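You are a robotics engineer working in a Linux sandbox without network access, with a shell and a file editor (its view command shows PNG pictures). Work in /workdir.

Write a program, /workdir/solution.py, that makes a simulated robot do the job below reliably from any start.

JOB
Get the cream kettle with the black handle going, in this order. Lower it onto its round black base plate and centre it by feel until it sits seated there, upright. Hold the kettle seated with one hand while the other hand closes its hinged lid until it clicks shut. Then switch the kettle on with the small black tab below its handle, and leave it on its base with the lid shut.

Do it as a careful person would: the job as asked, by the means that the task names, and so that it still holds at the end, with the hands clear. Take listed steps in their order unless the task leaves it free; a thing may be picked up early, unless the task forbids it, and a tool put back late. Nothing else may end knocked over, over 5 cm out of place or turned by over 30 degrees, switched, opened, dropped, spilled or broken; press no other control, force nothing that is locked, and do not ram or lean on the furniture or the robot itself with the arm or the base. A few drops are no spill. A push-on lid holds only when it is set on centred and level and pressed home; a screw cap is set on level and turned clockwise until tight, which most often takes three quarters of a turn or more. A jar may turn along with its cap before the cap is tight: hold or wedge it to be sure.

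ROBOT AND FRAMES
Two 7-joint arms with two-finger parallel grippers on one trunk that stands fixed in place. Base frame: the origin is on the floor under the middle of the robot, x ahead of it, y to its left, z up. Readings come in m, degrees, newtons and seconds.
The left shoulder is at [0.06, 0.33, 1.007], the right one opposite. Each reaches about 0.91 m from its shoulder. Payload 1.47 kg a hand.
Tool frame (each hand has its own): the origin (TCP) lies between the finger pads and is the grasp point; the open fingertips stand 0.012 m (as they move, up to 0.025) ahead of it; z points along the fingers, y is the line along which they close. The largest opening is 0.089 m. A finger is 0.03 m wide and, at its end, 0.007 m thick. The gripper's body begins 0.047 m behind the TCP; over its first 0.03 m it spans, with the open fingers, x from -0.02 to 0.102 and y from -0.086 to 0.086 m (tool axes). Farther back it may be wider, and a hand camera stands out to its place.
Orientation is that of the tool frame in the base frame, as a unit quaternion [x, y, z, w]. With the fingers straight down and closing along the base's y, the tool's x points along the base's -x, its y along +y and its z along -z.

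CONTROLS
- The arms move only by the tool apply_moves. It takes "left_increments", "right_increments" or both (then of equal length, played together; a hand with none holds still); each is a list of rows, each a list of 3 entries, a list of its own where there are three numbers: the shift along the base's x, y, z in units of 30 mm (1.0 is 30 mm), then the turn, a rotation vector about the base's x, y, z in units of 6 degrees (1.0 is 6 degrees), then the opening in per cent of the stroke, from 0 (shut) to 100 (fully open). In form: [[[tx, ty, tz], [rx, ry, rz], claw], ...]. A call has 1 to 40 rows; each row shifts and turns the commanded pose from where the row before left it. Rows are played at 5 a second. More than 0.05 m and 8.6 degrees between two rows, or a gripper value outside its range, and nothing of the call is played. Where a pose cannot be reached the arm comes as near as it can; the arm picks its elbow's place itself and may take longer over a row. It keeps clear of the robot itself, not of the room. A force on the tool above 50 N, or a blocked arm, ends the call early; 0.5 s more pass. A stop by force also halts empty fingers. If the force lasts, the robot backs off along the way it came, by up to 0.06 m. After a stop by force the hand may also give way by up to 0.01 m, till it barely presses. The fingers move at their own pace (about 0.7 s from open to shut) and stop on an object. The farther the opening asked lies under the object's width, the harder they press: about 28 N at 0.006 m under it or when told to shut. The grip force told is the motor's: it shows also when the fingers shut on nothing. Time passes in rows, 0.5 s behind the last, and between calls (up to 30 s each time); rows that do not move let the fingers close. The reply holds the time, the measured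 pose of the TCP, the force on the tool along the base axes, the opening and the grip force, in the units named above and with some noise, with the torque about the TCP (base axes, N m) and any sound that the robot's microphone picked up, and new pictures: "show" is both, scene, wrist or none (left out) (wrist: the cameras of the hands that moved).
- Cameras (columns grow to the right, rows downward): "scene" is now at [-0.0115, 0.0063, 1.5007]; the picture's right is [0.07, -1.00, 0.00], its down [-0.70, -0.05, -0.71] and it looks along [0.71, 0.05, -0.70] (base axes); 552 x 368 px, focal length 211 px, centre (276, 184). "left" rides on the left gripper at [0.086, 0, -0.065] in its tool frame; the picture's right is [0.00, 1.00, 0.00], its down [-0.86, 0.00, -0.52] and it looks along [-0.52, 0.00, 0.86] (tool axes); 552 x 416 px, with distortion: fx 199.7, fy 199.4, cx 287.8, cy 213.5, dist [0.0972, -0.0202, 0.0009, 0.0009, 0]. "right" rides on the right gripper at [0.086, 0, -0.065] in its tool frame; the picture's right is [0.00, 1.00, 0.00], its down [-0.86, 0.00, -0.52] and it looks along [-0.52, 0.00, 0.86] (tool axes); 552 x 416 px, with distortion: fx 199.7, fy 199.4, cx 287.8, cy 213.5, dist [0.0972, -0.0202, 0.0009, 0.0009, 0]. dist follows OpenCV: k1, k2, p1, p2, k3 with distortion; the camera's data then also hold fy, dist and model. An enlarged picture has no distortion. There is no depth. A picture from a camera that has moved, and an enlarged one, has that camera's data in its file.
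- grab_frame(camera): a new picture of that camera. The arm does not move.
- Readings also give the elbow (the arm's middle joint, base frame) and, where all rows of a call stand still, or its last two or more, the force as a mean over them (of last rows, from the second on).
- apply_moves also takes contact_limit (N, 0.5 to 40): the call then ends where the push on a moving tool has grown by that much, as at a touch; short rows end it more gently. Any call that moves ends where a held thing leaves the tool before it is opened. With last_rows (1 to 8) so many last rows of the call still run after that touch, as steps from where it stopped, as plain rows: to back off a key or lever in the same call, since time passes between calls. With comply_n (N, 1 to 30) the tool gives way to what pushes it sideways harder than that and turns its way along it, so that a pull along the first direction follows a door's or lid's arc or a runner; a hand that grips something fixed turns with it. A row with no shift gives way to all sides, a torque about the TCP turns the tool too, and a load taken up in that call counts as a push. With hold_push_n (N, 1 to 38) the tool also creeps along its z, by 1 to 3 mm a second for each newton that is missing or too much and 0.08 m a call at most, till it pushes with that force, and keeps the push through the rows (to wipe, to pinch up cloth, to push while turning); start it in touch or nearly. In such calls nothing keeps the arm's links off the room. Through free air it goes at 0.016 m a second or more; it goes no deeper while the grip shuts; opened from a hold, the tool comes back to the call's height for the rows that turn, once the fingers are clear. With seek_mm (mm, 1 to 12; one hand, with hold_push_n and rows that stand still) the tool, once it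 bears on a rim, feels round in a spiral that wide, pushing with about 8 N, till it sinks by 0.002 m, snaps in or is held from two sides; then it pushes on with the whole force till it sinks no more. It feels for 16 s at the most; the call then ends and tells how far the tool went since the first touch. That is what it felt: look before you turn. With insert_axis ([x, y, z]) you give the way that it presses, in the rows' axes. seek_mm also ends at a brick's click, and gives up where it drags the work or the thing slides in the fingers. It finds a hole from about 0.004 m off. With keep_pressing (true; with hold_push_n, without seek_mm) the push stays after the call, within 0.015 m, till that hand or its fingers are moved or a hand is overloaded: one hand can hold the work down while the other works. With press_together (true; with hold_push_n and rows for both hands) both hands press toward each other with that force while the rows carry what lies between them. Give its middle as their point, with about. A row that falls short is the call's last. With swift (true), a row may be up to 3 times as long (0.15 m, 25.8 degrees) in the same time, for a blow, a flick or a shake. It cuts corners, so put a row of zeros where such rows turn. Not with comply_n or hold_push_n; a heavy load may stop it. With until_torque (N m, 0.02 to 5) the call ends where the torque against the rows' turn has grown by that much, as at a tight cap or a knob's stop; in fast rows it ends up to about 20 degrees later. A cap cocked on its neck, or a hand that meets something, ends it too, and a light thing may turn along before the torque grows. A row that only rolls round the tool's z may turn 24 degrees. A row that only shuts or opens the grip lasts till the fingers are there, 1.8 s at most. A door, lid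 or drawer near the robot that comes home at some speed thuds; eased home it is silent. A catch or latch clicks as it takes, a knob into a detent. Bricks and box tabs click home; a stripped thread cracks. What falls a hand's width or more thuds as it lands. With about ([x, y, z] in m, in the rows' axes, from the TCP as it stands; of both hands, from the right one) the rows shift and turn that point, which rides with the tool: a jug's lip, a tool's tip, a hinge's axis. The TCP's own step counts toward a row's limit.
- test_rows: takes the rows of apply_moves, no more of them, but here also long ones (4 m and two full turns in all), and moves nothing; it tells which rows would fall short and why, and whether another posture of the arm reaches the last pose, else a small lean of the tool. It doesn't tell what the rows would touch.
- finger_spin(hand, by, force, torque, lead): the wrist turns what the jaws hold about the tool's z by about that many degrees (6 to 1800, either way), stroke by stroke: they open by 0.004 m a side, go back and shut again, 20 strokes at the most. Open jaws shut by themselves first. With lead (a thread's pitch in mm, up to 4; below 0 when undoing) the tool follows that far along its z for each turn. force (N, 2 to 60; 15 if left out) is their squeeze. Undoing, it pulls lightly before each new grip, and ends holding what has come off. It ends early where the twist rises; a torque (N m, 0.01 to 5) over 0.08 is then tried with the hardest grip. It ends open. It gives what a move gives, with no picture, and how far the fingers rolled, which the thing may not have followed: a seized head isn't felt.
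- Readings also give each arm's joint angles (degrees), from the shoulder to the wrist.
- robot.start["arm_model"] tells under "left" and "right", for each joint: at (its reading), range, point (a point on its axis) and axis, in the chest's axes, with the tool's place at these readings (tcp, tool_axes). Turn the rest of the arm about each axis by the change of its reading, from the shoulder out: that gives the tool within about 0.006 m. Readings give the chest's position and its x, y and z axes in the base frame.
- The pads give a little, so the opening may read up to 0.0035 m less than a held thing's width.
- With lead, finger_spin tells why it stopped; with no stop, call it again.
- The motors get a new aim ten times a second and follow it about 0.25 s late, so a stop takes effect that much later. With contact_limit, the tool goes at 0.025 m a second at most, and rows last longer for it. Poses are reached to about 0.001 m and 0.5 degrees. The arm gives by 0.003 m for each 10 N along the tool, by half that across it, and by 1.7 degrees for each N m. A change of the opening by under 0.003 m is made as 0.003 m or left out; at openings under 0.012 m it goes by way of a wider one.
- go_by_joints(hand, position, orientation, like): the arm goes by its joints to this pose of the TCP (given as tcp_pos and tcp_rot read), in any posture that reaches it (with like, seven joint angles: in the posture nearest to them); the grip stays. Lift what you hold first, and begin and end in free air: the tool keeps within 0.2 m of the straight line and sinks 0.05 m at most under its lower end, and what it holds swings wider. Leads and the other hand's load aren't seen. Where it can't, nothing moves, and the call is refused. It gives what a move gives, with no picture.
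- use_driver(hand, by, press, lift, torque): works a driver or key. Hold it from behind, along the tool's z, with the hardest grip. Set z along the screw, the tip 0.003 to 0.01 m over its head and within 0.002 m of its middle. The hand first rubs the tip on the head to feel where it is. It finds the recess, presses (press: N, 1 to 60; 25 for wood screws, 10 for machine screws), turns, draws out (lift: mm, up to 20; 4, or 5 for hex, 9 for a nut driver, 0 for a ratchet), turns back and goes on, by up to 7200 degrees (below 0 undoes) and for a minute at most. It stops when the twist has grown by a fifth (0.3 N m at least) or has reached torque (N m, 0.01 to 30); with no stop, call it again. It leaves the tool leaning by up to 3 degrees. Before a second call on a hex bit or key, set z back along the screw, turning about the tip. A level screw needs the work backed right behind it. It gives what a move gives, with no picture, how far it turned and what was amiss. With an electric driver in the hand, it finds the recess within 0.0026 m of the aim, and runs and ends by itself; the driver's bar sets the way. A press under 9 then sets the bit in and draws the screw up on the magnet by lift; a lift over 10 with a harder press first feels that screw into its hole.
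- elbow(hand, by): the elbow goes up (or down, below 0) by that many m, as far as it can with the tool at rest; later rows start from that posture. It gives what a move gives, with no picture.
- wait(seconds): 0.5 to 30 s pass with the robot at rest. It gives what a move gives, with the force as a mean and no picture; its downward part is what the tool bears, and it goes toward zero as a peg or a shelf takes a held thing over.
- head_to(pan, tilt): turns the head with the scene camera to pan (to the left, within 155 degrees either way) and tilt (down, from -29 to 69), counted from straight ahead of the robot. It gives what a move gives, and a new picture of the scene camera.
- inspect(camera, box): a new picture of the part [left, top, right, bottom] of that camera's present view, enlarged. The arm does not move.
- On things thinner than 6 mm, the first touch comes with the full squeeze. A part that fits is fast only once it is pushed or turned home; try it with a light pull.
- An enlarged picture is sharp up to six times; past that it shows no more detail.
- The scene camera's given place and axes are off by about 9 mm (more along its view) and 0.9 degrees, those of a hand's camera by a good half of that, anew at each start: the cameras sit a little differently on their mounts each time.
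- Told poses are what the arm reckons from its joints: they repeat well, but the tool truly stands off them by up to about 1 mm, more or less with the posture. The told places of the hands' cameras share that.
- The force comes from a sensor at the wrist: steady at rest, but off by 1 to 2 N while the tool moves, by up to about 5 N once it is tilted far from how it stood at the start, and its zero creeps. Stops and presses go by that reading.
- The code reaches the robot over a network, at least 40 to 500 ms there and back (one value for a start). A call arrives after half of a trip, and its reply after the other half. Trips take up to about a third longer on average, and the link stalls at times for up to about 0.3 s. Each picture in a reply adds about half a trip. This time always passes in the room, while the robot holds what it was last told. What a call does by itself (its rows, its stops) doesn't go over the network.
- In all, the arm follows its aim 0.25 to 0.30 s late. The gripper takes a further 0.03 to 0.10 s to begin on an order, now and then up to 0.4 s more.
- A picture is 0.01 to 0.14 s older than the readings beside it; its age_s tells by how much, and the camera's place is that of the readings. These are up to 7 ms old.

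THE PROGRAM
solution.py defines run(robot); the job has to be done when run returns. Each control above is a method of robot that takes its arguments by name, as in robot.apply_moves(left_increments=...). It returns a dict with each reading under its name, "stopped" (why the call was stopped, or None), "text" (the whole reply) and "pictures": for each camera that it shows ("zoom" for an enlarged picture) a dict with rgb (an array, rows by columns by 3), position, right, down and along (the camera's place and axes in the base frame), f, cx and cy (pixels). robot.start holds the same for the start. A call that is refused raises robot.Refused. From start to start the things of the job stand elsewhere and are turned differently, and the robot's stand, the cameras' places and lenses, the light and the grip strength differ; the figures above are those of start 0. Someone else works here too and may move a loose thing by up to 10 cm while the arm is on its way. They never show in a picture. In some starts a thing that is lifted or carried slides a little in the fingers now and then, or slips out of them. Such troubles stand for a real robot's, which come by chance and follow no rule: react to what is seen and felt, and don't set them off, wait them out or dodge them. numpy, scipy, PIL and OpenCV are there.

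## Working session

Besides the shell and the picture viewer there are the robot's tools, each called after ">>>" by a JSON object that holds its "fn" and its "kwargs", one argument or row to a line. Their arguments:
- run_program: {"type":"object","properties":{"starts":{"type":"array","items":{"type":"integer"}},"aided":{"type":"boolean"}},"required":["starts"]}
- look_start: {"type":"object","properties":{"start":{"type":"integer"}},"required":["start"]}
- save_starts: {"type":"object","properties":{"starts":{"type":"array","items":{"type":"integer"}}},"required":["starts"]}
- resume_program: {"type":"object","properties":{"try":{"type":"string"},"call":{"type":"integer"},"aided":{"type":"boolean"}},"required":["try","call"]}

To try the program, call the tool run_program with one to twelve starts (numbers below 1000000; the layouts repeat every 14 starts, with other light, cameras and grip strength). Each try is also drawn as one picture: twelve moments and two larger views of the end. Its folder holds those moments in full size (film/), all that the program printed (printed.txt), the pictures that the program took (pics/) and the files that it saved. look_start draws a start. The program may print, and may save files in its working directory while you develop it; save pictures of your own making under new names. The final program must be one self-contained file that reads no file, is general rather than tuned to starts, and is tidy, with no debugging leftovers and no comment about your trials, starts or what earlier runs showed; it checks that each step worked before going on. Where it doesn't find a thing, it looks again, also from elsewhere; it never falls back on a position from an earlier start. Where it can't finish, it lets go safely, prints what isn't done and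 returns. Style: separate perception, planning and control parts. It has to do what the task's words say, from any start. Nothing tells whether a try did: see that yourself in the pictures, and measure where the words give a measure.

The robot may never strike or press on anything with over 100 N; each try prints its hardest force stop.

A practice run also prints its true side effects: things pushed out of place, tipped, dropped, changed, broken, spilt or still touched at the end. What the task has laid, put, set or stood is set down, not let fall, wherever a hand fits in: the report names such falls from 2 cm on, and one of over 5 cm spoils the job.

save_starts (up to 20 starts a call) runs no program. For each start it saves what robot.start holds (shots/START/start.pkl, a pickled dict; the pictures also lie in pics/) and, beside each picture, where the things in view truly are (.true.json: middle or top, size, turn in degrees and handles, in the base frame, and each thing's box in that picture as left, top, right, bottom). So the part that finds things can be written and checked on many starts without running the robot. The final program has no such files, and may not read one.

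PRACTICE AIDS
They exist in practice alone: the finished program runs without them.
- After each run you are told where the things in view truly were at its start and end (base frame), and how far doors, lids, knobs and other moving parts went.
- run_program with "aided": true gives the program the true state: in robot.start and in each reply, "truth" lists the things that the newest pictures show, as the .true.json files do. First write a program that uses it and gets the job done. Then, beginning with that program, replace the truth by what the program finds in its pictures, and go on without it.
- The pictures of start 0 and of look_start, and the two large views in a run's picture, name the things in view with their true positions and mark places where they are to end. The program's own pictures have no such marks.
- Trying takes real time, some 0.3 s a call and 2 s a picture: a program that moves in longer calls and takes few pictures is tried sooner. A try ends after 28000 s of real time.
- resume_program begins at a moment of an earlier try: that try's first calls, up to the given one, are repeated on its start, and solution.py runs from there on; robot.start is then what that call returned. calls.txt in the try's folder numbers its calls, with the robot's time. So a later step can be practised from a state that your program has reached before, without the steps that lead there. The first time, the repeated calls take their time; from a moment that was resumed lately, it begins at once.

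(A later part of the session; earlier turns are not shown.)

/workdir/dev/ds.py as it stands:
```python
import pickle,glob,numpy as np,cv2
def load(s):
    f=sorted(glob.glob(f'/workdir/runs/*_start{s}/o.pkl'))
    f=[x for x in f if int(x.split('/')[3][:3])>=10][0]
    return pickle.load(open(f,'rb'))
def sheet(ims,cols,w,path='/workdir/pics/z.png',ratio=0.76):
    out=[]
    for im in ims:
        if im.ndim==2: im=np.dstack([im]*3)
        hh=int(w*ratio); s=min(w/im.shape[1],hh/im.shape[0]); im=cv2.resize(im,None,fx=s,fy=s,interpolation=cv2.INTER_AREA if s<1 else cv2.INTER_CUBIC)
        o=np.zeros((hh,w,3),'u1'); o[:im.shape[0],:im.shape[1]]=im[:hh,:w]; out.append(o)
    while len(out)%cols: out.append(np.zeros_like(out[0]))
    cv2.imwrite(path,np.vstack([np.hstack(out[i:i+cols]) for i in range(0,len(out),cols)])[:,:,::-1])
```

```bash
cd /workdir/dev; cat p5_body.py e9.py; cat dl.py; cat t12.py all12.sh
```

```text
# ======================================================================================
# Control: the robot's motions and senses
# ======================================================================================

class Body:
    """The robot's controls, with the poses and openings last asked of its hands."""

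    def __init__(self, robot):
        self.robot, self.reading, self.sounds = robot, robot.start, []
        self.arms = {hand: Arm(robot.start, hand) for hand in HANDS}
        self.aim = {hand: self.pose(hand) for hand in HANDS}
        self.asked_opening = {hand: self.opening(hand) for hand in HANDS}
        self.mounts = {camera: np.zeros(6) for camera in (*HANDS, "scene")}

    def pose(self, hand):
        frame = Rotation.from_quat(self.reading[f"{hand}_tcp_rot"]).as_matrix()
        return np.array(self.reading[f"{hand}_tcp_pos"]), frame

    def posture(self, hand):
        return np.array(self.reading[f"{hand}_joint angles"])

    def opening(self, hand):
        return self.reading[f"{hand}_opening"]

    def force(self, hand):
        return np.array(self.reading.get(f"{hand}_mean force", self.reading[f"{hand}_ft_force"]))

    def balls(self, hand):
        return self.arms[hand].balls(self.posture(hand), self.opening(hand))

    def note(self, reply):
        """Keeps a reply's readings and sounds; returns why the motion was stopped, if it was."""
        self.reading = reply
        if "heard" in reply:
            self.sounds.append(str(reply["heard"]))
        return reply["stopped"]

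    def rest(self, seconds=0.5):
        self.note(self.robot.wait(seconds=seconds))

    def glide(self, hand, poses, pace=0.02, opening=None, rest=0, limit=None):
        """Takes the tool through poses (place, frame) at pace metres a row, then rests some rows."""
        if opening is not None:
            self.asked_opening[hand] = opening
        claw = float(np.clip(100.0 * self.asked_opening[hand] / FULL_OPENING, 0.0, 100.0))
        rows, (place, frame) = [], self.aim[hand]
        for next_place, next_frame in poses:
            shift, twist = next_place - place, turn_between(frame, next_frame)
            count = math.ceil(max(np.linalg.norm(shift), 0.004 * np.linalg.norm(twist), 1e-6) / pace)
            rows += [[(shift / count / 0.03).tolist(), (twist / count / 6.0).tolist(), claw]] * count
            place, frame = next_place, next_frame
        rows += [[[0.0] * 3, [0.0] * 3, claw]] * rest
        self.aim[hand] = place, frame
        guard = {} if limit is None else {"contact_limit": limit}
        for first in range(0, len(rows), 40):
            stopped = self.note(self.robot.apply_moves(**{f"{hand}_increments": rows[first:first + 40]}, **guard))
            if stopped:
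                self.aim[hand] = self.pose(hand)
                raise Trouble(f"the {hand} hand was stopped: {stopped}")

    def shift(self, hand, by, **how):
        place, frame = self.aim[hand]
        self.glide(hand, [(place + by, frame)], **how)

    def grip(self, hand, opening):
        self.glide(hand, [], opening=opening, rest=5)

    def hop(self, hand, posture, splits=2):
        """Goes straight by the joints to a posture, in halves where it is far or the robot refuses."""
        change = np.abs(posture - self.posture(hand))
        if change[:4].max() <= 50.0 and change.max() <= 120.0:
            place, frame = self.arms[hand].pose(posture)
            try:
                stopped = self.note(self.robot.go_by_joints(
                    hand=hand, position=place.tolist(), like=posture.tolist(),
                    orientation=Rotation.from_matrix(frame).as_quat().tolist()))
            except self.robot.Refused as refusal:
                if not splits:
                    raise Trouble(f"the {hand} arm refused a way: {refusal}") from refusal
                splits -= 1
            else:
                self.aim[hand] = self.pose(hand) if stopped else (place, frame)
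                if stopped:
                    raise Trouble(f"the {hand} arm was stopped: {stopped}")
                return
        self.hop(hand, (posture + self.posture(hand)) / 2, splits)
        self.hop(hand, posture, splits)

    def view_of(self, camera, picture):
        return View(camera, picture, self.mounts, [self.balls(hand) for hand in HANDS])

    def picture(self, camera):
        return self.view_of(camera, self.robot.grab_frame(camera=camera)["pictures"][camera])

    def face(self, point):
        """Turns the head toward a point; returns its picture."""
        tilt = math.degrees(math.atan2(1.5 - point[2], math.hypot(*point[:2])))
        reply = self.robot.head_to(pan=bearing(point), tilt=min(tilt, 60.0))
        self.note(reply)
        return self.view_of("scene", reply["pictures"]["scene"])

    def close_up(self, view, point, radius):
        """An enlarged picture of a point's surroundings, where that shows more than the view itself."""
        pixel, inside = view.project(point)
        half = view.focal[0] * radius / np.linalg.norm(point - view.placed()[0])
        if not inside or half > 130:
            return view
        box = np.r_[np.maximum(pixel - half, 0), np.minimum(pixel + half, view.size)].astype(int)
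        return self.view_of(view.camera, self.robot.inspect(camera=view.camera, box=box.tolist())["pictures"]["zoom"])

import pickle
SURVEY = ((-10.0, 0.33, 0.285, 75.0, -165.0), (0.0, 0.56, 0.295, 55.0, 0.0), (35.0, 0.37, 0.32, 80.0, 125.0))
def survey_postures(arm, middle):
    facing = bearing(middle - arm.shoulder)
    for aside, reach, rise, pitch, roll in SURVEY:
        yaw = facing + OUTWARD[arm.hand] * aside
        guess = [-OUTWARD[arm.hand] * yaw, -10.0, 0.0, 70.0, 0.0, 70.0, 0.0]
        posture = arm.solve(guess, arm.shoulder + reach * heading(yaw) + rise * UP, tool_frame(yaw, pitch), 30)[0][0]
        yield np.r_[posture[:6], roll]
def run(robot):
    b=Body(robot); data=[]
    vo=b.view_of
    def view_of(cam,pic):
        data.append(dict(cam=cam,kind='W',pic=pic,read={k:v for k,v in b.reading.items() if 'joint angles' in k})); return vo(cam,pic)
    b.view_of=view_of
    views=[b.view_of(c,p) for c,p in robot.start['pictures'].items()]
    for h in HANDS: b.hop(h,PARK)
    mid=rough_counter(views); views.append(b.face(mid)); mid=rough_counter(views); print(mid)
    for h in HANDS:
        for q in survey_postures(b.arms[h],mid):
            b.hop(h,q); b.rest(); views.append(b.picture(h))
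        b.hop(h,PARK)
    print(b.reading['t'])
    pickle.dump(dict(data=data,start={k:v for k,v in robot.start.items() if k!='pictures'}),open('w.pkl','wb'))
from ds import *
import time,sys
np.set_printoptions(precision=2,suppress=True,linewidth=170)
for f in ('p0_head','p1_view','p2_things','p2b_map','p3_arm','p4_plan'): exec(open(f+'.py').read())
cal=pickle.load(open('cal.pkl','rb'))
def scene(s):
    D=load(s); h,m=cal[s]; arms={a:Arm(D['start'],a) for a in HANDS}; views=[]; read=D['start']
    for x in D['data']:
        if 'left_joint angles' in x['read']: read=x['read']
        bl=[]
        for a in HANDS:
            c,r=arms[a].spheres(np.array(read[a+'_joint angles']),0.089); bl.append(Balls(c[0],r))
        v=View(x['cam'],x['pic'],m,bl); v.kind=x['kind']; v.rgb=x['pic']['rgb']; views.append(v)
    k=D['truth']['kettle']; psi=k['yaw']; ax=np.array(k['centre'])-0.0315*heading(psi); ax[2]=0.86
    b=np.array(D['truth']['kettle base']['top']); b[2]=0.86
    return views,Kettle(ax,turn(UP*psi)),Base(b),h
def draw(v,things,reach=0.004):
    im=(255*(v.rgb/255.)**0.7).astype('u1').copy()
    for t in things:
        p,px,n,sc,off,con=measure_edges(t,v,[o for o in things if o is not t],reach)
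        for a,nn,o,c,k in zip(px,n,off,con,sc):
            a=a-o*nn; col=(0,255,0) if c>0.35 and abs(o)<0.002*k+0.8 else (255,0,0)
            cv2.line(im,tuple(a.round().astype(int).tolist()),tuple((a+4*nn).round().astype(int).tolist()),col,1)
    return im
import json,os
TRUE={0:(0.492,0.106,172,0.869,0.089),1:(0.56,-0.17,-43,0.622,-0.511),2:(0.508,-0.02,-86,0.677,0.271),3:(0.484,-0.044,6,0.666,0.26),4:(0.492,0.017,-84,0.586,0.257),5:(0.461,-0.041,-29,0.785,0.045),6:(0.518,0.121,95,0.725,0.07),7:(0.455,0.215,176,0.689,0.194),8:(0.464,0.151,108,0.691,-0.001),9:(0.437,0.028,-59,0.753,0.074),10:(0.397,0.073,-59,0.648,0.144),11:(0.496,0.174,81,0.799,0.039),12:(0.437,0.159,-79,0.748,0.076),13:(0.442,0.014,-65,0.743,0.02)}
def truth(s):
    x,y,p,bx,by=TRUE[s]; return Kettle(np.array([x,y,0.86])-0.0315*heading(p),turn(UP*p)),Base(np.array([bx,by,0.86]))
def wviews(s):
    D=pickle.load(open(glob.glob(f'/workdir/runs/01[12]_start{s}/w.pkl')[0],'rb')); arms={a:Arm(D['start'],a) for a in HANDS}
    m={c:np.zeros(6) for c in('left','right','scene')}; V=[]
    for x in D['data']:
        v=View(x['cam'],x['pic'],m,[arms[a].balls(np.array(x['read'][a+'_joint angles']),0.089) for a in HANDS]); v.rgb=x['pic']['rgb']; V.append(v)
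    return V,m,arms
def mapim(room,K,B,k=3):
    H=room.heights; im=cv2.applyColorMap((np.sqrt(np.clip(H,0,0.4)/0.4)*255).astype('u1'),cv2.COLORMAP_TURBO)[:,:,::-1]
    im=cv2.resize(im,None,fx=k,fy=k,interpolation=cv2.INTER_NEAREST).copy()
    def px(p): return (int((p[1]+1)*100*k+k/2),int((p[0]+.4)*100*k+k/2))
    cv2.circle(im,px(K.place),int(7.8*k),(255,255,255),1); cv2.line(im,px(K.place),px(K.point([.14,0,0])),(255,255,255)); cv2.circle(im,px(B.place),9*k,(255,255,255),1)
    return im[50*k:150*k,20*k:180*k][::-1,::-1]
exec(open('dl.py').read())
for s in map(int,sys.argv[1:]):
    room,K,B,arms,m=pickle.load(open(f'/tmp/room{s}.pkl','rb')); t=time.time(); P=Planner(arms,room)
    seats=list(P.seats(K,B)); print(s,'seats',' '.join(f"{round(k.yaw)}:{round(w*1000)}"+''.join(a[0]+str(b) for a,b in l) for w,k,l in seats),round(time.time()-t,1),'hooks',{k[0][0]+str(k[1]):round(o[0].margin*1000) for k,o in P.hook_options(K,B).items()})
    try:
        for leg in range(3):
            c=P.next_carry(K,B,seats); r=P.route(c.hook.hand,PARK,c.hook.postures[0],0.036,[K,B,arms[OTHER[c.hook.hand]].balls(PARK,0.089)])
            print('   carry',c.hook.hand,round(c.margin*1000),round(K.yaw),'->',round(c.poses[-1].yaw),c.poses[-1].place,c.hook.postures[0].round(),len(r),round(time.time()-t,1)); K=c.poses[-1]
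            if K.place[2]>room.height+0.01: break
    except Trouble as e: print('   ',e,round(time.time()-t,1))
export OMP_NUM_THREADS=1 OPENBLAS_NUM_THREADS=1; (python3 t12.py 0 1 2 3 4 5 6 > a.txt 2>&1 &  python3 t12.py 7 8 9 10 11 12 13 > b.txt 2>&1; wait); cat a.txt b.txt
```

```bash
cd /workdir/dev; cat p2_things.py p2b_map.py
```

```text
# ======================================================================================
# Perception: the kettle and its base
# ======================================================================================

# The kettle's frame starts at the middle of its foot: x toward the handle, z up.
SKIRT_RADIUS, SKIRT_HEIGHT = 0.0788, 0.0171
RIM_RADIUS, RIM_HEIGHT = 0.0577, 0.195
SPOUT_REACH, SPOUT_RISE, SPOUT_WIDTH = 0.0215, 0.0036, 16.7
HANDLE_LINE = np.array([(0.0733, 0.1795), (0.1034, 0.1802), (0.1145, 0.1719), (0.1218, 0.1571),
                        (0.1267, 0.0669), (0.1185, 0.0513), (0.1054, 0.0445), (0.0806, 0.0382)])
HANDLE_RADIUS = 0.011
GAUGE_BEARING, GAUGE_HALF_WIDTH, GAUGE_SPAN = -101.5, 0.0123, (0.035, 0.125)
TAB_BEARING, TAB_HALF_WIDTH, TAB_SPAN, TAB_HEIGHT = -60.0, 0.0113, (0.098, 0.125), 0.0225
HINGE = np.array([0.061, 0.0, 0.199])
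LID_OPEN, LID_MIDDLE, LID_RADIUS, LID_LENGTH = 82.0, 0.062, 0.0586, 0.11
KNOB_ALONG, KNOB_ABOVE = 0.078, 0.026
BASE_RADIUS, BASE_HEIGHT, BASE_FLOOR = 0.0903, 0.022, 0.017
CAMERA_PLAY = (0.0012, 0.0012, 0.003)
SIDEWAYS = np.array([0.0, 1.0, 0.0])


def unit(vectors):
    return vectors / np.linalg.norm(vectors, axis=-1, keepdims=True)


def ring(angles):
    return np.column_stack([np.cos(np.radians(angles)), np.sin(np.radians(angles)), 0.0 * angles])


def wall_radius(height):
    return np.interp(height, (0.035, RIM_HEIGHT), (SKIRT_RADIUS, RIM_RADIUS + 0.004))


def lid_point(angle, along, above):
    """A point that swings with the lid, in the kettle's frame."""
    return HINGE + turn(SIDEWAYS * angle) @ [-along, 0.0, above]


def handle_line(count):
    corners = np.insert(HANDLE_LINE, 1, 0.0, axis=1)
    length = np.r_[0.0, np.cumsum(np.linalg.norm(np.diff(corners, axis=0), axis=1))]
    return np.column_stack([np.interp(np.linspace(0.0, length[-1], count), length, c) for c in corners.T])


def tube_outline(line, radius, eye, side):
    """One side of a tube as the eye sees it: points, tangents and the way out of the tube."""
    along = unit(np.gradient(line, axis=0))
    out = side * unit(np.cross(along, line - eye))
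    return line + radius * out, along, out


def straight_edge(start, end, toward_light, count):
    return (np.linspace(start, end, count), np.tile(unit(end - start), (count, 1)),
            np.tile(toward_light, (count, 1)))


@dataclass(frozen=True)
class Thing:
    place: np.ndarray
    frame: np.ndarray = field(default_factory=lambda: np.eye(3))

    def point(self, local):
        return self.place + np.asarray(local) @ self.frame.T

    def local(self, points):
        return (points - self.place) @ self.frame

    def moved(self, change):
        """The thing shifted by change[:3] and turned by change[3:] about its own origin."""
        return replace(self, place=self.place + change[:3], frame=turn(change[3:]) @ self.frame)

    def hides(self, points, eye):
        steps = np.r_[0.006, 0.01, 0.015:0.6:0.0125][:, None, None]
        return (self.distance(points + steps * unit(eye - points)) < -0.0015).any(0)

    def edges(self, eye):
        """The dark parts' borders that the eye sees: points, tangents and the way to the light side."""
        points, along, out = (np.vstack(part) for part in zip(*self.outline(self.local(eye))))
        points = self.point(points)
        seen = ~self.hides(points, eye)
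        return points[seen], along[seen] @ self.frame.T, out[seen] @ self.frame.T


@dataclass(frozen=True)
class Kettle(Thing):
    lid: float = LID_OPEN

    @property
    def yaw(self):
        return bearing(self.frame[:, 0])

    @property
    def tilt(self):
        return math.degrees(math.acos(min(1.0, self.frame[2, 2])))

    def parts_distance(self, points):
        """Signed distances from the body, the handle, the lid and the switch tab."""
        local = self.local(points)
        x, y, z = np.moveaxis(local, -1, 0)
        radius = np.hypot(x, y)
        spout = np.linalg.norm(local - [-0.06, 0.0, 0.178], axis=-1) - 0.022
        body = np.minimum(spout, box_distance(radius - wall_radius(z), np.abs(z - 0.098) - 0.098))
        handle = np.hypot(box_distance(x - 0.102, np.abs(z - 0.111) - 0.046) - 0.022, y) - HANDLE_RADIUS
        handle = np.where(x > 0.05, handle, 1.0)
        swung = (local - HINGE) @ turn(SIDEWAYS * self.lid)
        disc = box_distance(np.hypot(swung[..., 0] + LID_MIDDLE, y) - LID_RADIUS,
                            -swung[..., 0] - LID_LENGTH, np.abs(swung[..., 2] - 0.002) - 0.007)
        knob = np.linalg.norm(swung - [-KNOB_ALONG, 0.0, KNOB_ABOVE - 0.01], axis=-1) - 0.012
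        flat = np.abs(local @ turn(UP * TAB_BEARING) - [0.1, 0.0, TAB_HEIGHT])
        tab = box_distance(flat[..., 0] - 0.025, flat[..., 1] - TAB_HALF_WIDTH, flat[..., 2] - 0.004)
        return {"body": body, "handle": handle, "lid": np.minimum(disc, knob), "tab": tab}

    def distance(self, points, without=()):
        return np.min([d for part, d in self.parts_distance(points).items() if part not in without], axis=0)

    def outline(self, eye):
        angles = np.arange(-180.0, 180.0, 6.0)
        out = ring(angles)
        facing = out[out @ eye > SKIRT_RADIUS * 1.15]
        yield facing * SKIRT_RADIUS + UP * SKIRT_HEIGHT, np.cross(UP, facing), np.tile(UP, (len(facing), 1))
        lip = np.exp(-((180.0 - np.abs(angles)) / SPOUT_WIDTH) ** 2)[:, None]
        rim = out * (RIM_RADIUS + SPOUT_REACH * lip) + UP * (RIM_HEIGHT + SPOUT_RISE * lip)
        if eye[2] > RIM_HEIGHT + 0.03:
            points, along, away = tube_outline(rim, -0.0015, eye, -1.0)
            yield points[4:-4], along[4:-4], away[4:-4]
        for side in (1.0, -1.0):
            yield tube_outline(handle_line(24), HANDLE_RADIUS, eye, side)
            out, across = heading(GAUGE_BEARING), side * heading(GAUGE_BEARING + 90.0)
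            if unit(eye - out * SKIRT_RADIUS) @ out > 0.3:
                ends = [out * wall_radius(z) + across * GAUGE_HALF_WIDTH + UP * z for z in GAUGE_SPAN]
                yield straight_edge(*ends, across, 6)
            out, across = heading(TAB_BEARING), side * heading(TAB_BEARING + 90.0)
            level = UP * (TAB_HEIGHT - 0.003 * np.sign(eye @ across))
            yield straight_edge(*(out * r + across * TAB_HALF_WIDTH + level for r in TAB_SPAN), across, 5)
        if self.lid == LID_OPEN:
            lid = ring(np.arange(-130.0, 131.0, 13.0)) * (LID_RADIUS - 0.004) - [LID_MIDDLE, 0.0, 0.0]
            lid = HINGE + lid @ turn(SIDEWAYS * LID_OPEN).T
            side = np.sign((eye - HINGE) @ turn(SIDEWAYS * LID_OPEN)[:, 2])
            points, along, away = tube_outline(lid, 0.004, eye, -side)
            clear = np.abs(points[:, 1]) > 0.04
            yield points[clear], along[clear], away[clear]


@dataclass(frozen=True)
class Base(Thing):

    def distance(self, points):
        x, y, z = np.moveaxis(self.local(points), -1, 0)
        return box_distance(np.hypot(x, y) - BASE_RADIUS, np.abs(z - BASE_HEIGHT / 2) - BASE_HEIGHT / 2)

    def outline(self, eye):
        out = ring(np.arange(0.0, 360.0, 5.0))
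        near = (out @ eye > BASE_RADIUS)[:, None]
        yield out * BASE_RADIUS + UP * np.where(near, 0.0007, BASE_HEIGHT), np.cross(UP, out), out


@dataclass(frozen=True)
class Balls:
    """Spheres that stand for a part of the robot."""
    centres: np.ndarray
    radii: np.ndarray

    def distance(self, points):
        return (cdist(points.reshape(-1, 3), self.centres) - self.radii).min(1).reshape(points.shape[:-1])

    def hides(self, points, eye):
        apart = np.linalg.norm(self.centres - eye, axis=1) > self.radii + 0.02
        centres, rays = self.centres[apart] - eye, unit(points - eye)
        nearest = np.clip(rays @ centres.T, 0.0, np.linalg.norm(points - eye, axis=1, keepdims=True))
        misses = np.linalg.norm(nearest[..., None] * rays[:, None] - centres, axis=2)
        return (misses < self.radii[apart]).any(1)


def box_distance(*beyond):
    """A shape's signed distance, from how far a point lies beyond each of its faces."""
    beyond = np.stack(beyond)
    return np.linalg.norm(np.maximum(beyond, 0.0), axis=0) + np.minimum(beyond.max(0), 0.0)


def seen_edges(thing, view, others):
    """A thing's edges in a picture: points, pixels, normals to the light side, pixels per metre."""
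    eye, axes = view.placed()
    points, along, out = thing.edges(eye)
    pixels, seen = view.project(points)
    for blocker in (*others, *view.blockers):
        seen &= ~blocker.hides(points, eye)
    normals = unit((view.project(points + 1e-3 * along)[0] - pixels)[:, ::-1] * [1.0, -1.0] + 1e-9)
    normals *= np.sign(((view.project(points + 1e-3 * out)[0] - pixels) * normals).sum(1))[:, None]
    scale = view.focal[0] / np.maximum((points - eye) @ axes[2], 0.02)
    return points[seen], pixels[seen], normals[seen], scale[seen]


def measure_edges(thing, view, others, reach):
    """Looks across each edge for a step from dark to light; adds its offset (pixels) and contrast."""
    points, pixels, normals, scale = seen_edges(thing, view, others)
    steps = np.linspace(-1.0, 1.0, 33)
    offsets = steps * np.maximum(reach * scale, 3.0)[:, None]

    def light(offsets):
        return view.sample(view.light, pixels[:, None] + offsets[..., None] * normals[:, None])

    width = np.maximum(1.0, offsets[:, 1:2] - offsets[:, :1])
    before, after = light(offsets - width), light(offsets + width)
    rise = (np.exp(0.7 * after) - np.exp(0.7 * before)) * (1.0 - 0.4 * steps ** 2)
    rows, peak = np.arange(len(points)), np.clip(rise.argmax(1), 1, len(steps) - 2)
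    low, top, high = (rise[rows, peak + k] for k in (-1, 0, 1))
    between = np.clip(0.5 * (high - low) / np.maximum(2 * top - low - high, 1e-6), -1.0, 1.0)
    offset = offsets[rows, peak] + between * (offsets[:, 1] - offsets[:, 0])
    contrast = np.diff(light(offset[:, None] + np.array([-2.0, 2.0]) * width), axis=1)[:, 0]
    return points, pixels + offset[:, None] * normals, normals, scale, offset, contrast


def fit(things, views, spreads, others=(), reaches=(0.012, 0.008, 0.005, 0.003)):
    """Moves things onto their edges in the pictures, each by about its spread (3 shifts, 3 turns).

    Each picture's camera may be off by a little, too."""
    first, count = things, 6 * len(things)
    scales = np.r_[np.ravel(spreads), np.tile(CAMERA_PLAY, len(views))]
    values = np.zeros(len(scales))

    def unpack(values):
        changes = values * scales
        return ([thing.moved(change) for thing, change in zip(first, changes[:count].reshape(-1, 6))],
                [view.shifted(shift) for view, shift in zip(views, changes[count:].reshape(-1, 3))])

    for reach in reaches:
        (things, shifted), marks = unpack(values), []
        for which, thing in enumerate(things):
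            around = [*others, *things[:which], *things[which + 1:]]
            for index, view in enumerate(shifted):
                points, pixels, normals, scale, _, contrast = measure_edges(thing, view, around, reach)
                weight = np.clip(contrast - 0.25, 0.0, 0.5) * 2 / (0.25 * reach * scale + 0.5)
                marks.append((which, index, thing.local(points), pixels, normals * weight[:, None]))

        def misfit(values):
            things, views = unpack(values)
            misses = np.concatenate([((views[i].project(things[k].point(local))[0] - pixels) * normals).sum(1)
                                     for k, i, local, pixels, normals in marks])
            return np.r_[0.5 * np.sign(misses) * np.sqrt(np.log1p(misses ** 2)), values]

        values = least_squares(misfit, values, max_nfev=6).x
    return unpack(values)


def support(thing, views, others=()):
    """How many of a thing's edges the pictures show in their places, and what share that is."""
    found = []
    for view in views:
        *_, scale, offset, contrast = measure_edges(thing, view, others, 0.005)
        found.extend((contrast > 0.35) & (np.abs(offset) < 0.002 * scale + 0.8))
    return sum(found), sum(found) / max(len(found), 1)


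def contrast_at(thing, views, shifts, others):
    """For each shift of a thing, the mean step from dark to light across its edges."""
    total, count = np.zeros(len(shifts)), 1e-6
    for view in views:
        eye = view.placed()[0]
        points, _, out = (part[::2] for part in thing.edges(eye))
        seen = np.ones(len(points), bool)
        for blocker in (*others, *view.blockers):
            seen &= ~blocker.hides(points, eye)
        dark, light = (view.at(view.light, shifts[:, None] + (points + step * out)[seen])
                       for step in (-0.007, 0.007))
        total += (np.clip(light - dark, -0.3, 0.9) * (dark * light > 0)).sum(1)
        count += len(points)
    return total / count


def search(thing, views, x_range, y_range, others=()):
    """The likeliest poses of an upright thing in that area, from whole pictures."""
    step, tile = 0.0125, 12
    grid = level_grid(x_range, y_range, step, thing.place[2])
    scores = np.zeros(grid.shape[:2])
    for row in range(0, grid.shape[0], tile):
        for column in range(0, grid.shape[1], tile):
            part = grid[row:row + tile, column:column + tile]
            middle = part.mean((0, 1))
            score = contrast_at(replace(thing, place=middle), views, part.reshape(-1, 3) - middle, others)
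            scores[row:row + tile, column:column + tile] = score.reshape(part.shape[:2])
    peaks = scores == ndimage.maximum_filter(scores, 5)
    shifts = level_grid((-0.012, 0.013), (-0.012, 0.013), 0.006, 0.0).reshape(-1, 3)
    found = []
    for place in grid[peaks][np.argsort(-scores[peaks])[:4]]:
        for yaw in range(0, 360, 8) if isinstance(thing, Kettle) else [0]:
            turned = replace(thing, place=place, frame=turn(UP * yaw))
            score = contrast_at(turned, views, shifts, others)
            found.append((score.max(), replace(turned, place=place + shifts[score.argmax()])))
    return [thing for _, thing in sorted(found, key=lambda item: -item[0])[:4]]


def find(thing, views, x_range, y_range, others=()):
    """An upright thing's pose in that area, or None where the pictures do not show it."""
    spread = (0.02, 0.02, 0.002, 0.1, 0.1, 10.0 if isinstance(thing, Kettle) else 0.0)
    found = [fit([guess], views, [spread], others) for guess in search(thing, views, x_range, y_range, others)]
    ratings = np.array([support(things[0], shifted, others) for things, shifted in found])
    best = np.argmax(ratings[:, 0] * ratings[:, 1] ** 2)
    return found[best][0][0] if ratings[best, 0] >= 45 and ratings[best, 1] >= 0.55 else None


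# ======================================================================================
# Perception: what else stands on the counter
# ======================================================================================

CELL = 0.01
MAP_X, MAP_Y = (-0.4, 1.2), (-1.0, 1.0)
TALLEST = 0.36
SHELF_HEIGHT, SHELF_DEPTH = 0.55, 0.26


def flat_cells(views, height):
    """Where several pairs of pictures show the same pattern at the counter's level, as on a cloth."""
    grid = level_grid(MAP_X, MAP_Y, CELL / 3, height + 0.004)

    def blur(layer):
        return cv2.blur(layer, (13, 13))

    maps = [view.at(view.light, grid).astype(np.float32) for view in views]
    maps = [(m - blur(m)) * (blur(np.float32(m > 0)) > 0.99) for m in maps]
    power = [blur(m * m) + 0.003 for m in maps]
    votes = sum(blur(maps[a] * maps[b]) > 0.65 * np.sqrt(power[a] * power[b])
                for a in range(len(views)) for b in range(a)
                if np.linalg.norm(views[a].told_place - views[b].told_place) > 0.15)
    return votes[::3, ::3] >= 3


def counter_outline(votes, grid):
    """From where the wood is seen: how far each cell lies inside the counter's front, back and ends."""
    labels, _ = ndimage.label(ndimage.binary_opening(votes >= 4, iterations=2))
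    sizes = np.bincount(labels.ravel())
    sizes[0] = 0
    if sizes.max() < 500:
        raise Trouble("no counter is in sight")
    middle, sides, angle = cv2.minAreaRect(grid[sizes[labels] > 0.2 * sizes.max(), :2].astype(np.float32))
    middle, inward = np.array([*middle, 0.0]), heading(angle + 90.0 * (sides[1] < sides[0]))
    inward *= np.sign(inward @ middle)
    depth, aside = (grid - middle) @ inward, (grid - middle) @ np.cross(UP, inward)
    return min(sides) / 2 + depth, min(sides) / 2 - depth, max(sides) / 2 - np.abs(aside)


class Room:
    """The counter and all but the known things on it. What is not seen to be flat counts as tall."""

    def __init__(self, views, height, known):
        grid = level_grid(MAP_X, MAP_Y, CELL, height)
        votes = sum(view.at(view.wood(), grid) > 0.5 for view in views)
        front, back, ends = counter_outline(votes, grid)
        counter = (front > 0) & (back > 0) & (ends > 0)
        bare = counter & (votes >= 2)
        from_known = np.min([thing.distance(grid + UP * z) for thing in known for z in (0.02, 0.17, 0.3)], axis=0)
        bare |= from_known < 0.005
        flat = ndimage.binary_closing(bare | flat_cells(views, height), iterations=2)
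        flat = ndimage.binary_dilation(ndimage.binary_opening(flat & ~bare, np.ones((9, 9))), iterations=2)
        tall = ndimage.binary_opening(counter & ~bare & ~flat & (front > 0.08), np.ones((3, 3)))
        tall = ndimage.binary_propagation(tall & (from_known > 0.06), mask=tall)
        # The cameras see a little way under what stands on feet, most of all from the front.
        tall = ndimage.binary_dilation(tall | ndimage.binary_closing(tall, iterations=4), np.ones((5, 3)), origin=(1, 0))
        heights = np.where(counter | (front <= 0), tall * TALLEST, np.inf)
        levels = np.arange(0.0, 0.95, CELL)
        solid = (levels < heights[..., None]) | ((levels > SHELF_HEIGHT) & (back[..., None] < SHELF_DEPTH))
        self.height, self.corner, self.heights = height, grid[0, 0], heights
        self.field = (ndimage.distance_transform_edt(~solid) - 0.5) * CELL
        self.spare = ndimage.distance_transform_edt(bare & (front > 0.08)) * CELL

    def distance(self, points):
        """The distance from anything that rises above the counter."""
        cells = np.moveaxis((points - self.corner) / CELL, -1, 0)
        return ndimage.map_coordinates(self.field, cells, order=1, mode="nearest")

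    def bare_around(self, points):
        """How far the bare counter reaches round the points."""
        cells = np.moveaxis((points - self.corner)[..., :2] / CELL, -1, 0)
        return ndimage.map_coordinates(self.spare, cells, order=1)
```

```bash
cd /workdir/dev; cat p1_view.py; ls /tmp/room*.pkl; ls; ls ../runs | head -50
```

```text
# ======================================================================================
# Perception: cameras and the counter
# ======================================================================================

class View:
    """One picture, with its camera's place corrected by what is known of its mount."""

    def __init__(self, camera, picture, mounts, blockers=()):
        self.camera, self.mounts, self.blockers = camera, mounts, blockers
        self.told_place = np.array(picture["position"], float)
        axes = np.array([picture["right"], picture["down"], picture["along"]], float)
        self.told_axes = Rotation.from_matrix(axes).as_matrix()
        self.focal = np.array([picture["f"], picture.get("fy", picture["f"])], float)
        self.centre = np.array([picture["cx"], picture["cy"]], float) - 0.5
        self.distortion = np.array(picture.get("dist", np.zeros(5)), float)
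        self.size = np.array(picture["rgb"].shape[1::-1])
        logs = np.log(cv2.GaussianBlur(picture["rgb"].astype(np.float32), (0, 0), 0.8) + 6.0)
        self.light = logs.mean(2)
        self.warmth = logs[..., 0] - logs[..., 2]
        self.green = logs[..., 1] - 0.5 * (logs[..., 0] + logs[..., 2])

    def placed(self, mount=None):
        """The camera's place and its axes as rows; a mount is a shift and a turn in those axes."""
        mount = self.mounts[self.camera] if mount is None else mount
        return self.told_place + mount[:3] @ self.told_axes, turn(mount[3:]).T @ self.told_axes

    def shifted(self, shift):
        """The same picture, as if its camera had stood elsewhere by that much along its own axes."""
        view = copy(self)
        view.told_place = self.told_place + shift @ self.told_axes
        return view

    def project(self, points):
        """The points' pixels, and whether each lies in the picture."""
        place, axes = self.placed()
        local = (points - place) @ axes.T
        flat = np.clip(local[..., :2] / np.maximum(local[..., 2:], 1e-3), -1.6, 1.6)
        k1, k2, p1, p2, _ = self.distortion
        x, y = flat[..., 0], flat[..., 1]
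        square = np.minimum(x * x + y * y, 3.5)
        radial = 1 + k1 * square + k2 * square ** 2
        bent = np.stack([x * radial + 2 * p1 * x * y + p2 * (square + 2 * x * x),
                         y * radial + p1 * (square + 2 * y * y) + 2 * p2 * x * y], -1)
        pixels = bent * self.focal + self.centre
        inside = (local[..., 2] > 0.02) & np.all((pixels >= 1) & (pixels <= self.size - 2), -1)
        return pixels, inside

    def sample(self, layer, pixels):
        return ndimage.map_coordinates(layer, [pixels[..., 1], pixels[..., 0]], order=1, mode="nearest")

    def at(self, layer, points):
        """A layer's values where the points appear; zero outside the picture."""
        pixels, inside = self.project(points)
        return self.sample(layer, pixels) * inside

    def wood(self):
        """Where a whole picture shows the wooden counter: its warmest large part."""
        lit = self.light > np.percentile(self.light, 95) - 1.7
        warmth = cv2.GaussianBlur(self.warmth, (0, 0), 0.7)
        mask = lit & (warmth > np.percentile(warmth[lit], 92) - 0.19) & (np.abs(self.green) < 0.2)
        mask &= self.light > np.percentile(self.light[mask], 70) - 0.85
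        labels, _ = ndimage.label(ndimage.binary_opening(mask, np.ones((3, 3))))
        return ((labels > 0) & (np.bincount(labels.ravel())[labels] > 250)).astype(np.float32)


def level_grid(x_range, y_range, step, height):
    x, y = np.meshgrid(np.arange(*x_range, step), np.arange(*y_range, step), indexing="ij")
    return np.stack([x, y, np.full_like(x, height)], -1)


def grain_layer(view):
    """The fine pattern of the wood in a picture; zero on everything else."""
    mask = ndimage.binary_erosion(view.wood(), iterations=2).astype(np.float32)
    mean = cv2.GaussianBlur(view.light * mask, (0, 0), 4) / (cv2.GaussianBlur(mask, (0, 0), 4) + 1e-4)
    return np.clip(view.light - mean, -0.08, 0.08) * mask


def rough_counter(views):
    """The middle of the counter, at the height at which the pictures agree best on the wood."""
    woods, found = [view.wood() for view in views], []
    for height in np.arange(0.72, 1.0, 0.01):
        grid = level_grid((0.3, 1.0), (-0.8, 0.8), 0.01, height)
        votes = sum(view.at(wood, grid) for view, wood in zip(views, woods)) + 1e-6
        middle = np.average(grid.reshape(-1, 3), 0, votes.ravel() ** 2)
        found.append(((votes ** 3).sum() / (votes ** 2).sum(), middle))
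    return max(found, key=lambda item: item[0])[1]


def match_grain(views, grains, height, reach):
    """Patches of the counter that two pictures share: both views, both places, and a weight."""
    step, half = 0.0025, 18
    grid = level_grid((0.2, 1.1), (-0.9, 0.9), step, height)
    maps = [view.at(grain, grid) for view, grain in zip(views, grains)]
    cover = [cv2.blur((m != 0).astype(np.float32), (2 * half, 2 * half)) for m in maps]
    edge, found = half + reach, []
    for row in range(edge, grid.shape[0] - edge, half):
        for column in range(edge, grid.shape[1] - edge, half):
            seen = [i for i in range(len(views)) if cover[i][row, column] > 0.6]
            for first, second in ((a, b) for a in seen for b in seen if a < b):
                patch = maps[first][row - half:row + half, column - half:column + half]
                area = maps[second][row - edge:row + edge, column - edge:column + edge]
                score = cv2.matchTemplate(area, patch, cv2.TM_CCORR_NORMED)
                r, c = np.unravel_index(np.argmax(score), score.shape)
                if score[r, c] < 0.5 or min(r, c) == 0 or max(r, c) == 2 * reach:
                    continue
                near = score[r - 1:r + 2, c - 1:c + 2].astype(float)
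                slope = np.array([near[2, 1] - near[0, 1], near[1, 2] - near[1, 0]]) / 2
                skew = (near[0, 2] + near[2, 0] - near[0, 0] - near[2, 2]) / 4
                curve = np.array([[2 * near[1, 1] - near[0, 1] - near[2, 1], skew],
                                  [skew, 2 * near[1, 1] - near[1, 0] - near[1, 2]]])
                if np.linalg.eigvalsh(curve)[0] < 0.004:
                    continue
                shift = (np.array([r, c]) - reach + np.linalg.solve(curve, slope)) * step
                weight = np.linalg.cholesky(curve / (1.05 - near[1, 1])).T / step
                found.append((first, second, grid[row, column], grid[row, column] + [*shift, 0.0], weight))
    return [np.array(part) for part in zip(*found)]


def calibrate(views, mounts):
    """Fits the cameras' mounts so that all pictures agree on the counter; returns its height."""
    cameras = sorted(mounts)
    spread = np.concatenate([np.array([0.005, 0.005, 0.008, 0.5, 0.5, 0.5]) * (1.7 if c == "scene" else 1)
                             for c in cameras])
    grains = [grain_layer(view) for view in views]
    rough = rough_counter(views)[2]
    height = max(rough + np.arange(-0.04, 0.041, 0.02),
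                 key=lambda h: sum(map(len, match_grain(views[::2], grains[::2], h, 8))))
    for reach in (12, 5, 3):
        matches = match_grain(views, grains, height, reach)
        if not matches or len(matches[0]) < 40:
            raise Trouble("the pictures share too little of the counter")
        first, second, here, there, weight = matches
        places, axes = map(np.array, zip(*(view.placed() for view in views)))
        rays = [np.einsum("nij,nj->ni", axes[i], p - places[i]) for i, p in ((first, here), (second, there))]

        def misfit(values):
            fitted = dict(zip(cameras, (values[:-1] * spread).reshape(-1, 6)))
            places, axes = map(np.array, zip(*(view.placed(fitted[view.camera]) for view in views)))
            hits = []
            for index, ray in zip((first, second), rays):
                way = np.einsum("nji,nj->ni", axes[index], ray)
                hits.append(places[index, :2] + way[:, :2] * (values[-1] - places[index, 2:]) / way[:, 2:])
            return np.r_[2.0 * np.einsum("nij,nj->ni", weight, hits[0] - hits[1]).ravel(), 0.7 * values[:-1]]

        values = np.r_[np.concatenate([mounts[c] for c in cameras]) / spread, height]
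        for loss in ("soft_l1", "cauchy"):
            values = least_squares(misfit, values, loss=loss, x_scale="jac", max_nfev=30).x
        mounts.update(zip(cameras, (values[:-1] * spread).reshape(-1, 6)))
        height = float(values[-1])
    return height
/tmp/room0.pkl
/tmp/room1.pkl
/tmp/room10.pkl
/tmp/room11.pkl
/tmp/room12.pkl
/tmp/room13.pkl
/tmp/room2.pkl
/tmp/room3.pkl
/tmp/room4.pkl
/tmp/room5.pkl
/tmp/room6.pkl
/tmp/room7.pkl
/tmp/room8.pkl
/tmp/room9.pkl
a.txt
all12.sh
b.txt
base.py
cal.pkl
dl.py
ds.py
e1.py
e2.py
e3.py
e4.py
e5.py
e6.py
e7.py
e8.py
e9.py
kin.py
maps.pkl
mont.py
p0_head.py
p1_view.py
p2_things.py
p2b_map.py
p3_arm.py
p4_plan.py
p5_body.py
t1.py
t10.py
t11.py
t12.py
t13.py
t14.py
t15.py
t16.py
t2.py
t3.py
t4.py
t5.py
t6.py
t7.py
t8.py
t9.py
v1.py
v2.py
002_start4
003_start4
004_start4
005_start4
006_start4
007_start4
008_start4
009_start1
010_start0
010_start1
010_start11
010_start3
010_start8
010_start9
011_start0
011_start1
011_start2
011_start3
011_start4
011_start5
011_start6
012_start10
012_start11
012_start12
012_start13
012_start7
012_start8
012_start9
```

```bash
cd /workdir/dev; time bash all12.sh
```

```text
0 seats -144:25l0 -132:24l0 -120:25l0 -108:24l0r0 1.1 hooks {'l1': 25, 'r1': 25}
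   carry right 25 172 -> 180 [0.45 0.   0.86] [ 16.   6.  11. 143. 120.  72. 116.] 3 4.3
   carry left 24 180 -> -132 [0.87 0.09 0.87] [-45.  -6.  49. 156.  95.  92. 118.] 3 4.6
1 seats  0.7 hooks {'r0': 25}
    the arms have no room to work at the base 0.7
2 seats -120:25l0 -108:25l0r0 -96:25l0r0 -84:25l0r0 -72:25l0r0 -60:24l0r0 -48:14l0r0 2.3 hooks {'l0': 25, 'r0': 25}
   carry left 3 -87 -> -48 [0.68 0.27 0.88] [  60.   20.   12.  125. -105.   84.   55.] 4 19.6
3 seats -132:25l0 -120:25l0 -108:25l0r0 -96:24l0r0 -84:25l0r0 -72:25l0r0 -60:25l0r0 -48:19l0r0 2.9 hooks {'l1': 25}
   carry left 25 6 -> -40 [0.45 0.   0.86] [  5.  20.   4. 124. 101.  80. -55.] 3 6.6
   carry left 24 -40 -> -60 [0.67 0.26 0.88] [ 72.  62.  -4.  56. -72. 115.  30.] 3 7.3
4 seats -168:6l1r1 -144:25l0 -132:25l0 -120:25l0r0 -108:25r0 -96:25l0r0 -84:25l0r0 -72:25l0r0 -60:25l0r0 -48:25l0r0 -36:22l0r0 4.8 hooks {'l0': 25, 'r0': 25}
    the right arm has no free way 5.5
5 seats -144:25l0 -132:25l0r0 -120:25l0r0 -108:25l0r0 -96:7l0r0 1.7 hooks {'l1': 18, 'r0': 25}
   carry right 25 -29 -> -20 [0.48 0.15 0.86] [ -3.  -2.   4. 153. 116.  77. -64.] 3 5.5
   carry left 24 -20 -> -108 [0.79 0.05 0.88] [ 68.  54. -22.  72. -56. 109.  35.] 3 6.0
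6 seats 156:23l1r1 -144:25l0 -132:25l0r0 -120:25l0r0 -108:9l0r0 2.0 hooks {'l1': 25, 'r1': 25}
   carry left 19 96 -> 156 [0.73 0.07 0.87] [   5.  -19.   43.  166. -121.   64. -106.] 3 2.2
7 seats 168:6l1r1 -144:25l0 -132:25l0 -120:25l0r0 -108:25l0r0 -96:25l0r0 -84:25l0r0 -72:22l0r0 3.4 hooks {'l0': 22, 'l1': 25, 'r1': 25}
   carry left 22 176 -> -132 [0.69 0.2  0.87] [-106.   53.   79.  137.   31.   76.  146.] 4 4.9
8 seats 132:5l1r1 144:13l1r1 156:25r1 -156:25l0 -144:25l0r0 -132:25l0r0 -120:24l0r0 -108:12l0r0 3.1 hooks {'l1': 20, 'r1': 25}
   carry left 20 108 -> 144 [0.69 0.   0.87] [  22.  -22.   45.  168.  -90.   73. -117.] 3 3.4
9 seats -144:25l0 -132:25l0r0 -120:25l0r0 -108:8l0r0 1.2 hooks {'l0': 25, 'r0': 6}
   carry left 16 -59 -> -108 [0.76 0.07 0.87] [ 69.  33.   8. 105. -80. 105.  50.] 3 1.6
10 seats 144:5l1r1 156:8l1r1 -144:25l0 -132:25l0r0 -120:25l0r0 -108:25l0r0 -96:14l0r0 2.8 hooks {'l0': 25, 'l1': 23, 'r0': 25}
   carry right 24 -59 -> -108 [0.65 0.15 0.88] [  38.  -17.   21.  166. -149.   60. -100.] 3 3.1
11 seats -144:25l0 -132:25l0r0 -120:25l0r0 -108:22l0r0 1.4 hooks {'r1': 25}
    the arms have no room to bring the kettle to its base 4.5
12 seats -144:25l0 -132:25l0r0 -120:25l0r0 -108:10l0r0 1.4 hooks {'l0': 25, 'r0': 25}
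   carry right 24 -80 -> -120 [0.75 0.08 0.87] [   4.   32.   75.  141. -127.  102. -130.] 4 1.9
13 seats 132:15l1r1 144:25l1r1 -168:25l0 -156:25l0 -144:25l0r0 -132:12l0r0 2.2 hooks {'l0': 25, 'r0': 24}
   carry right 22 -65 -> -144 [0.75 0.02 0.88] [  15.  -22.   35.  167. -152.   57.  -92.] 3 2.6
real	0m46.253s
user	1m7.934s
sys	0m0.497s
```

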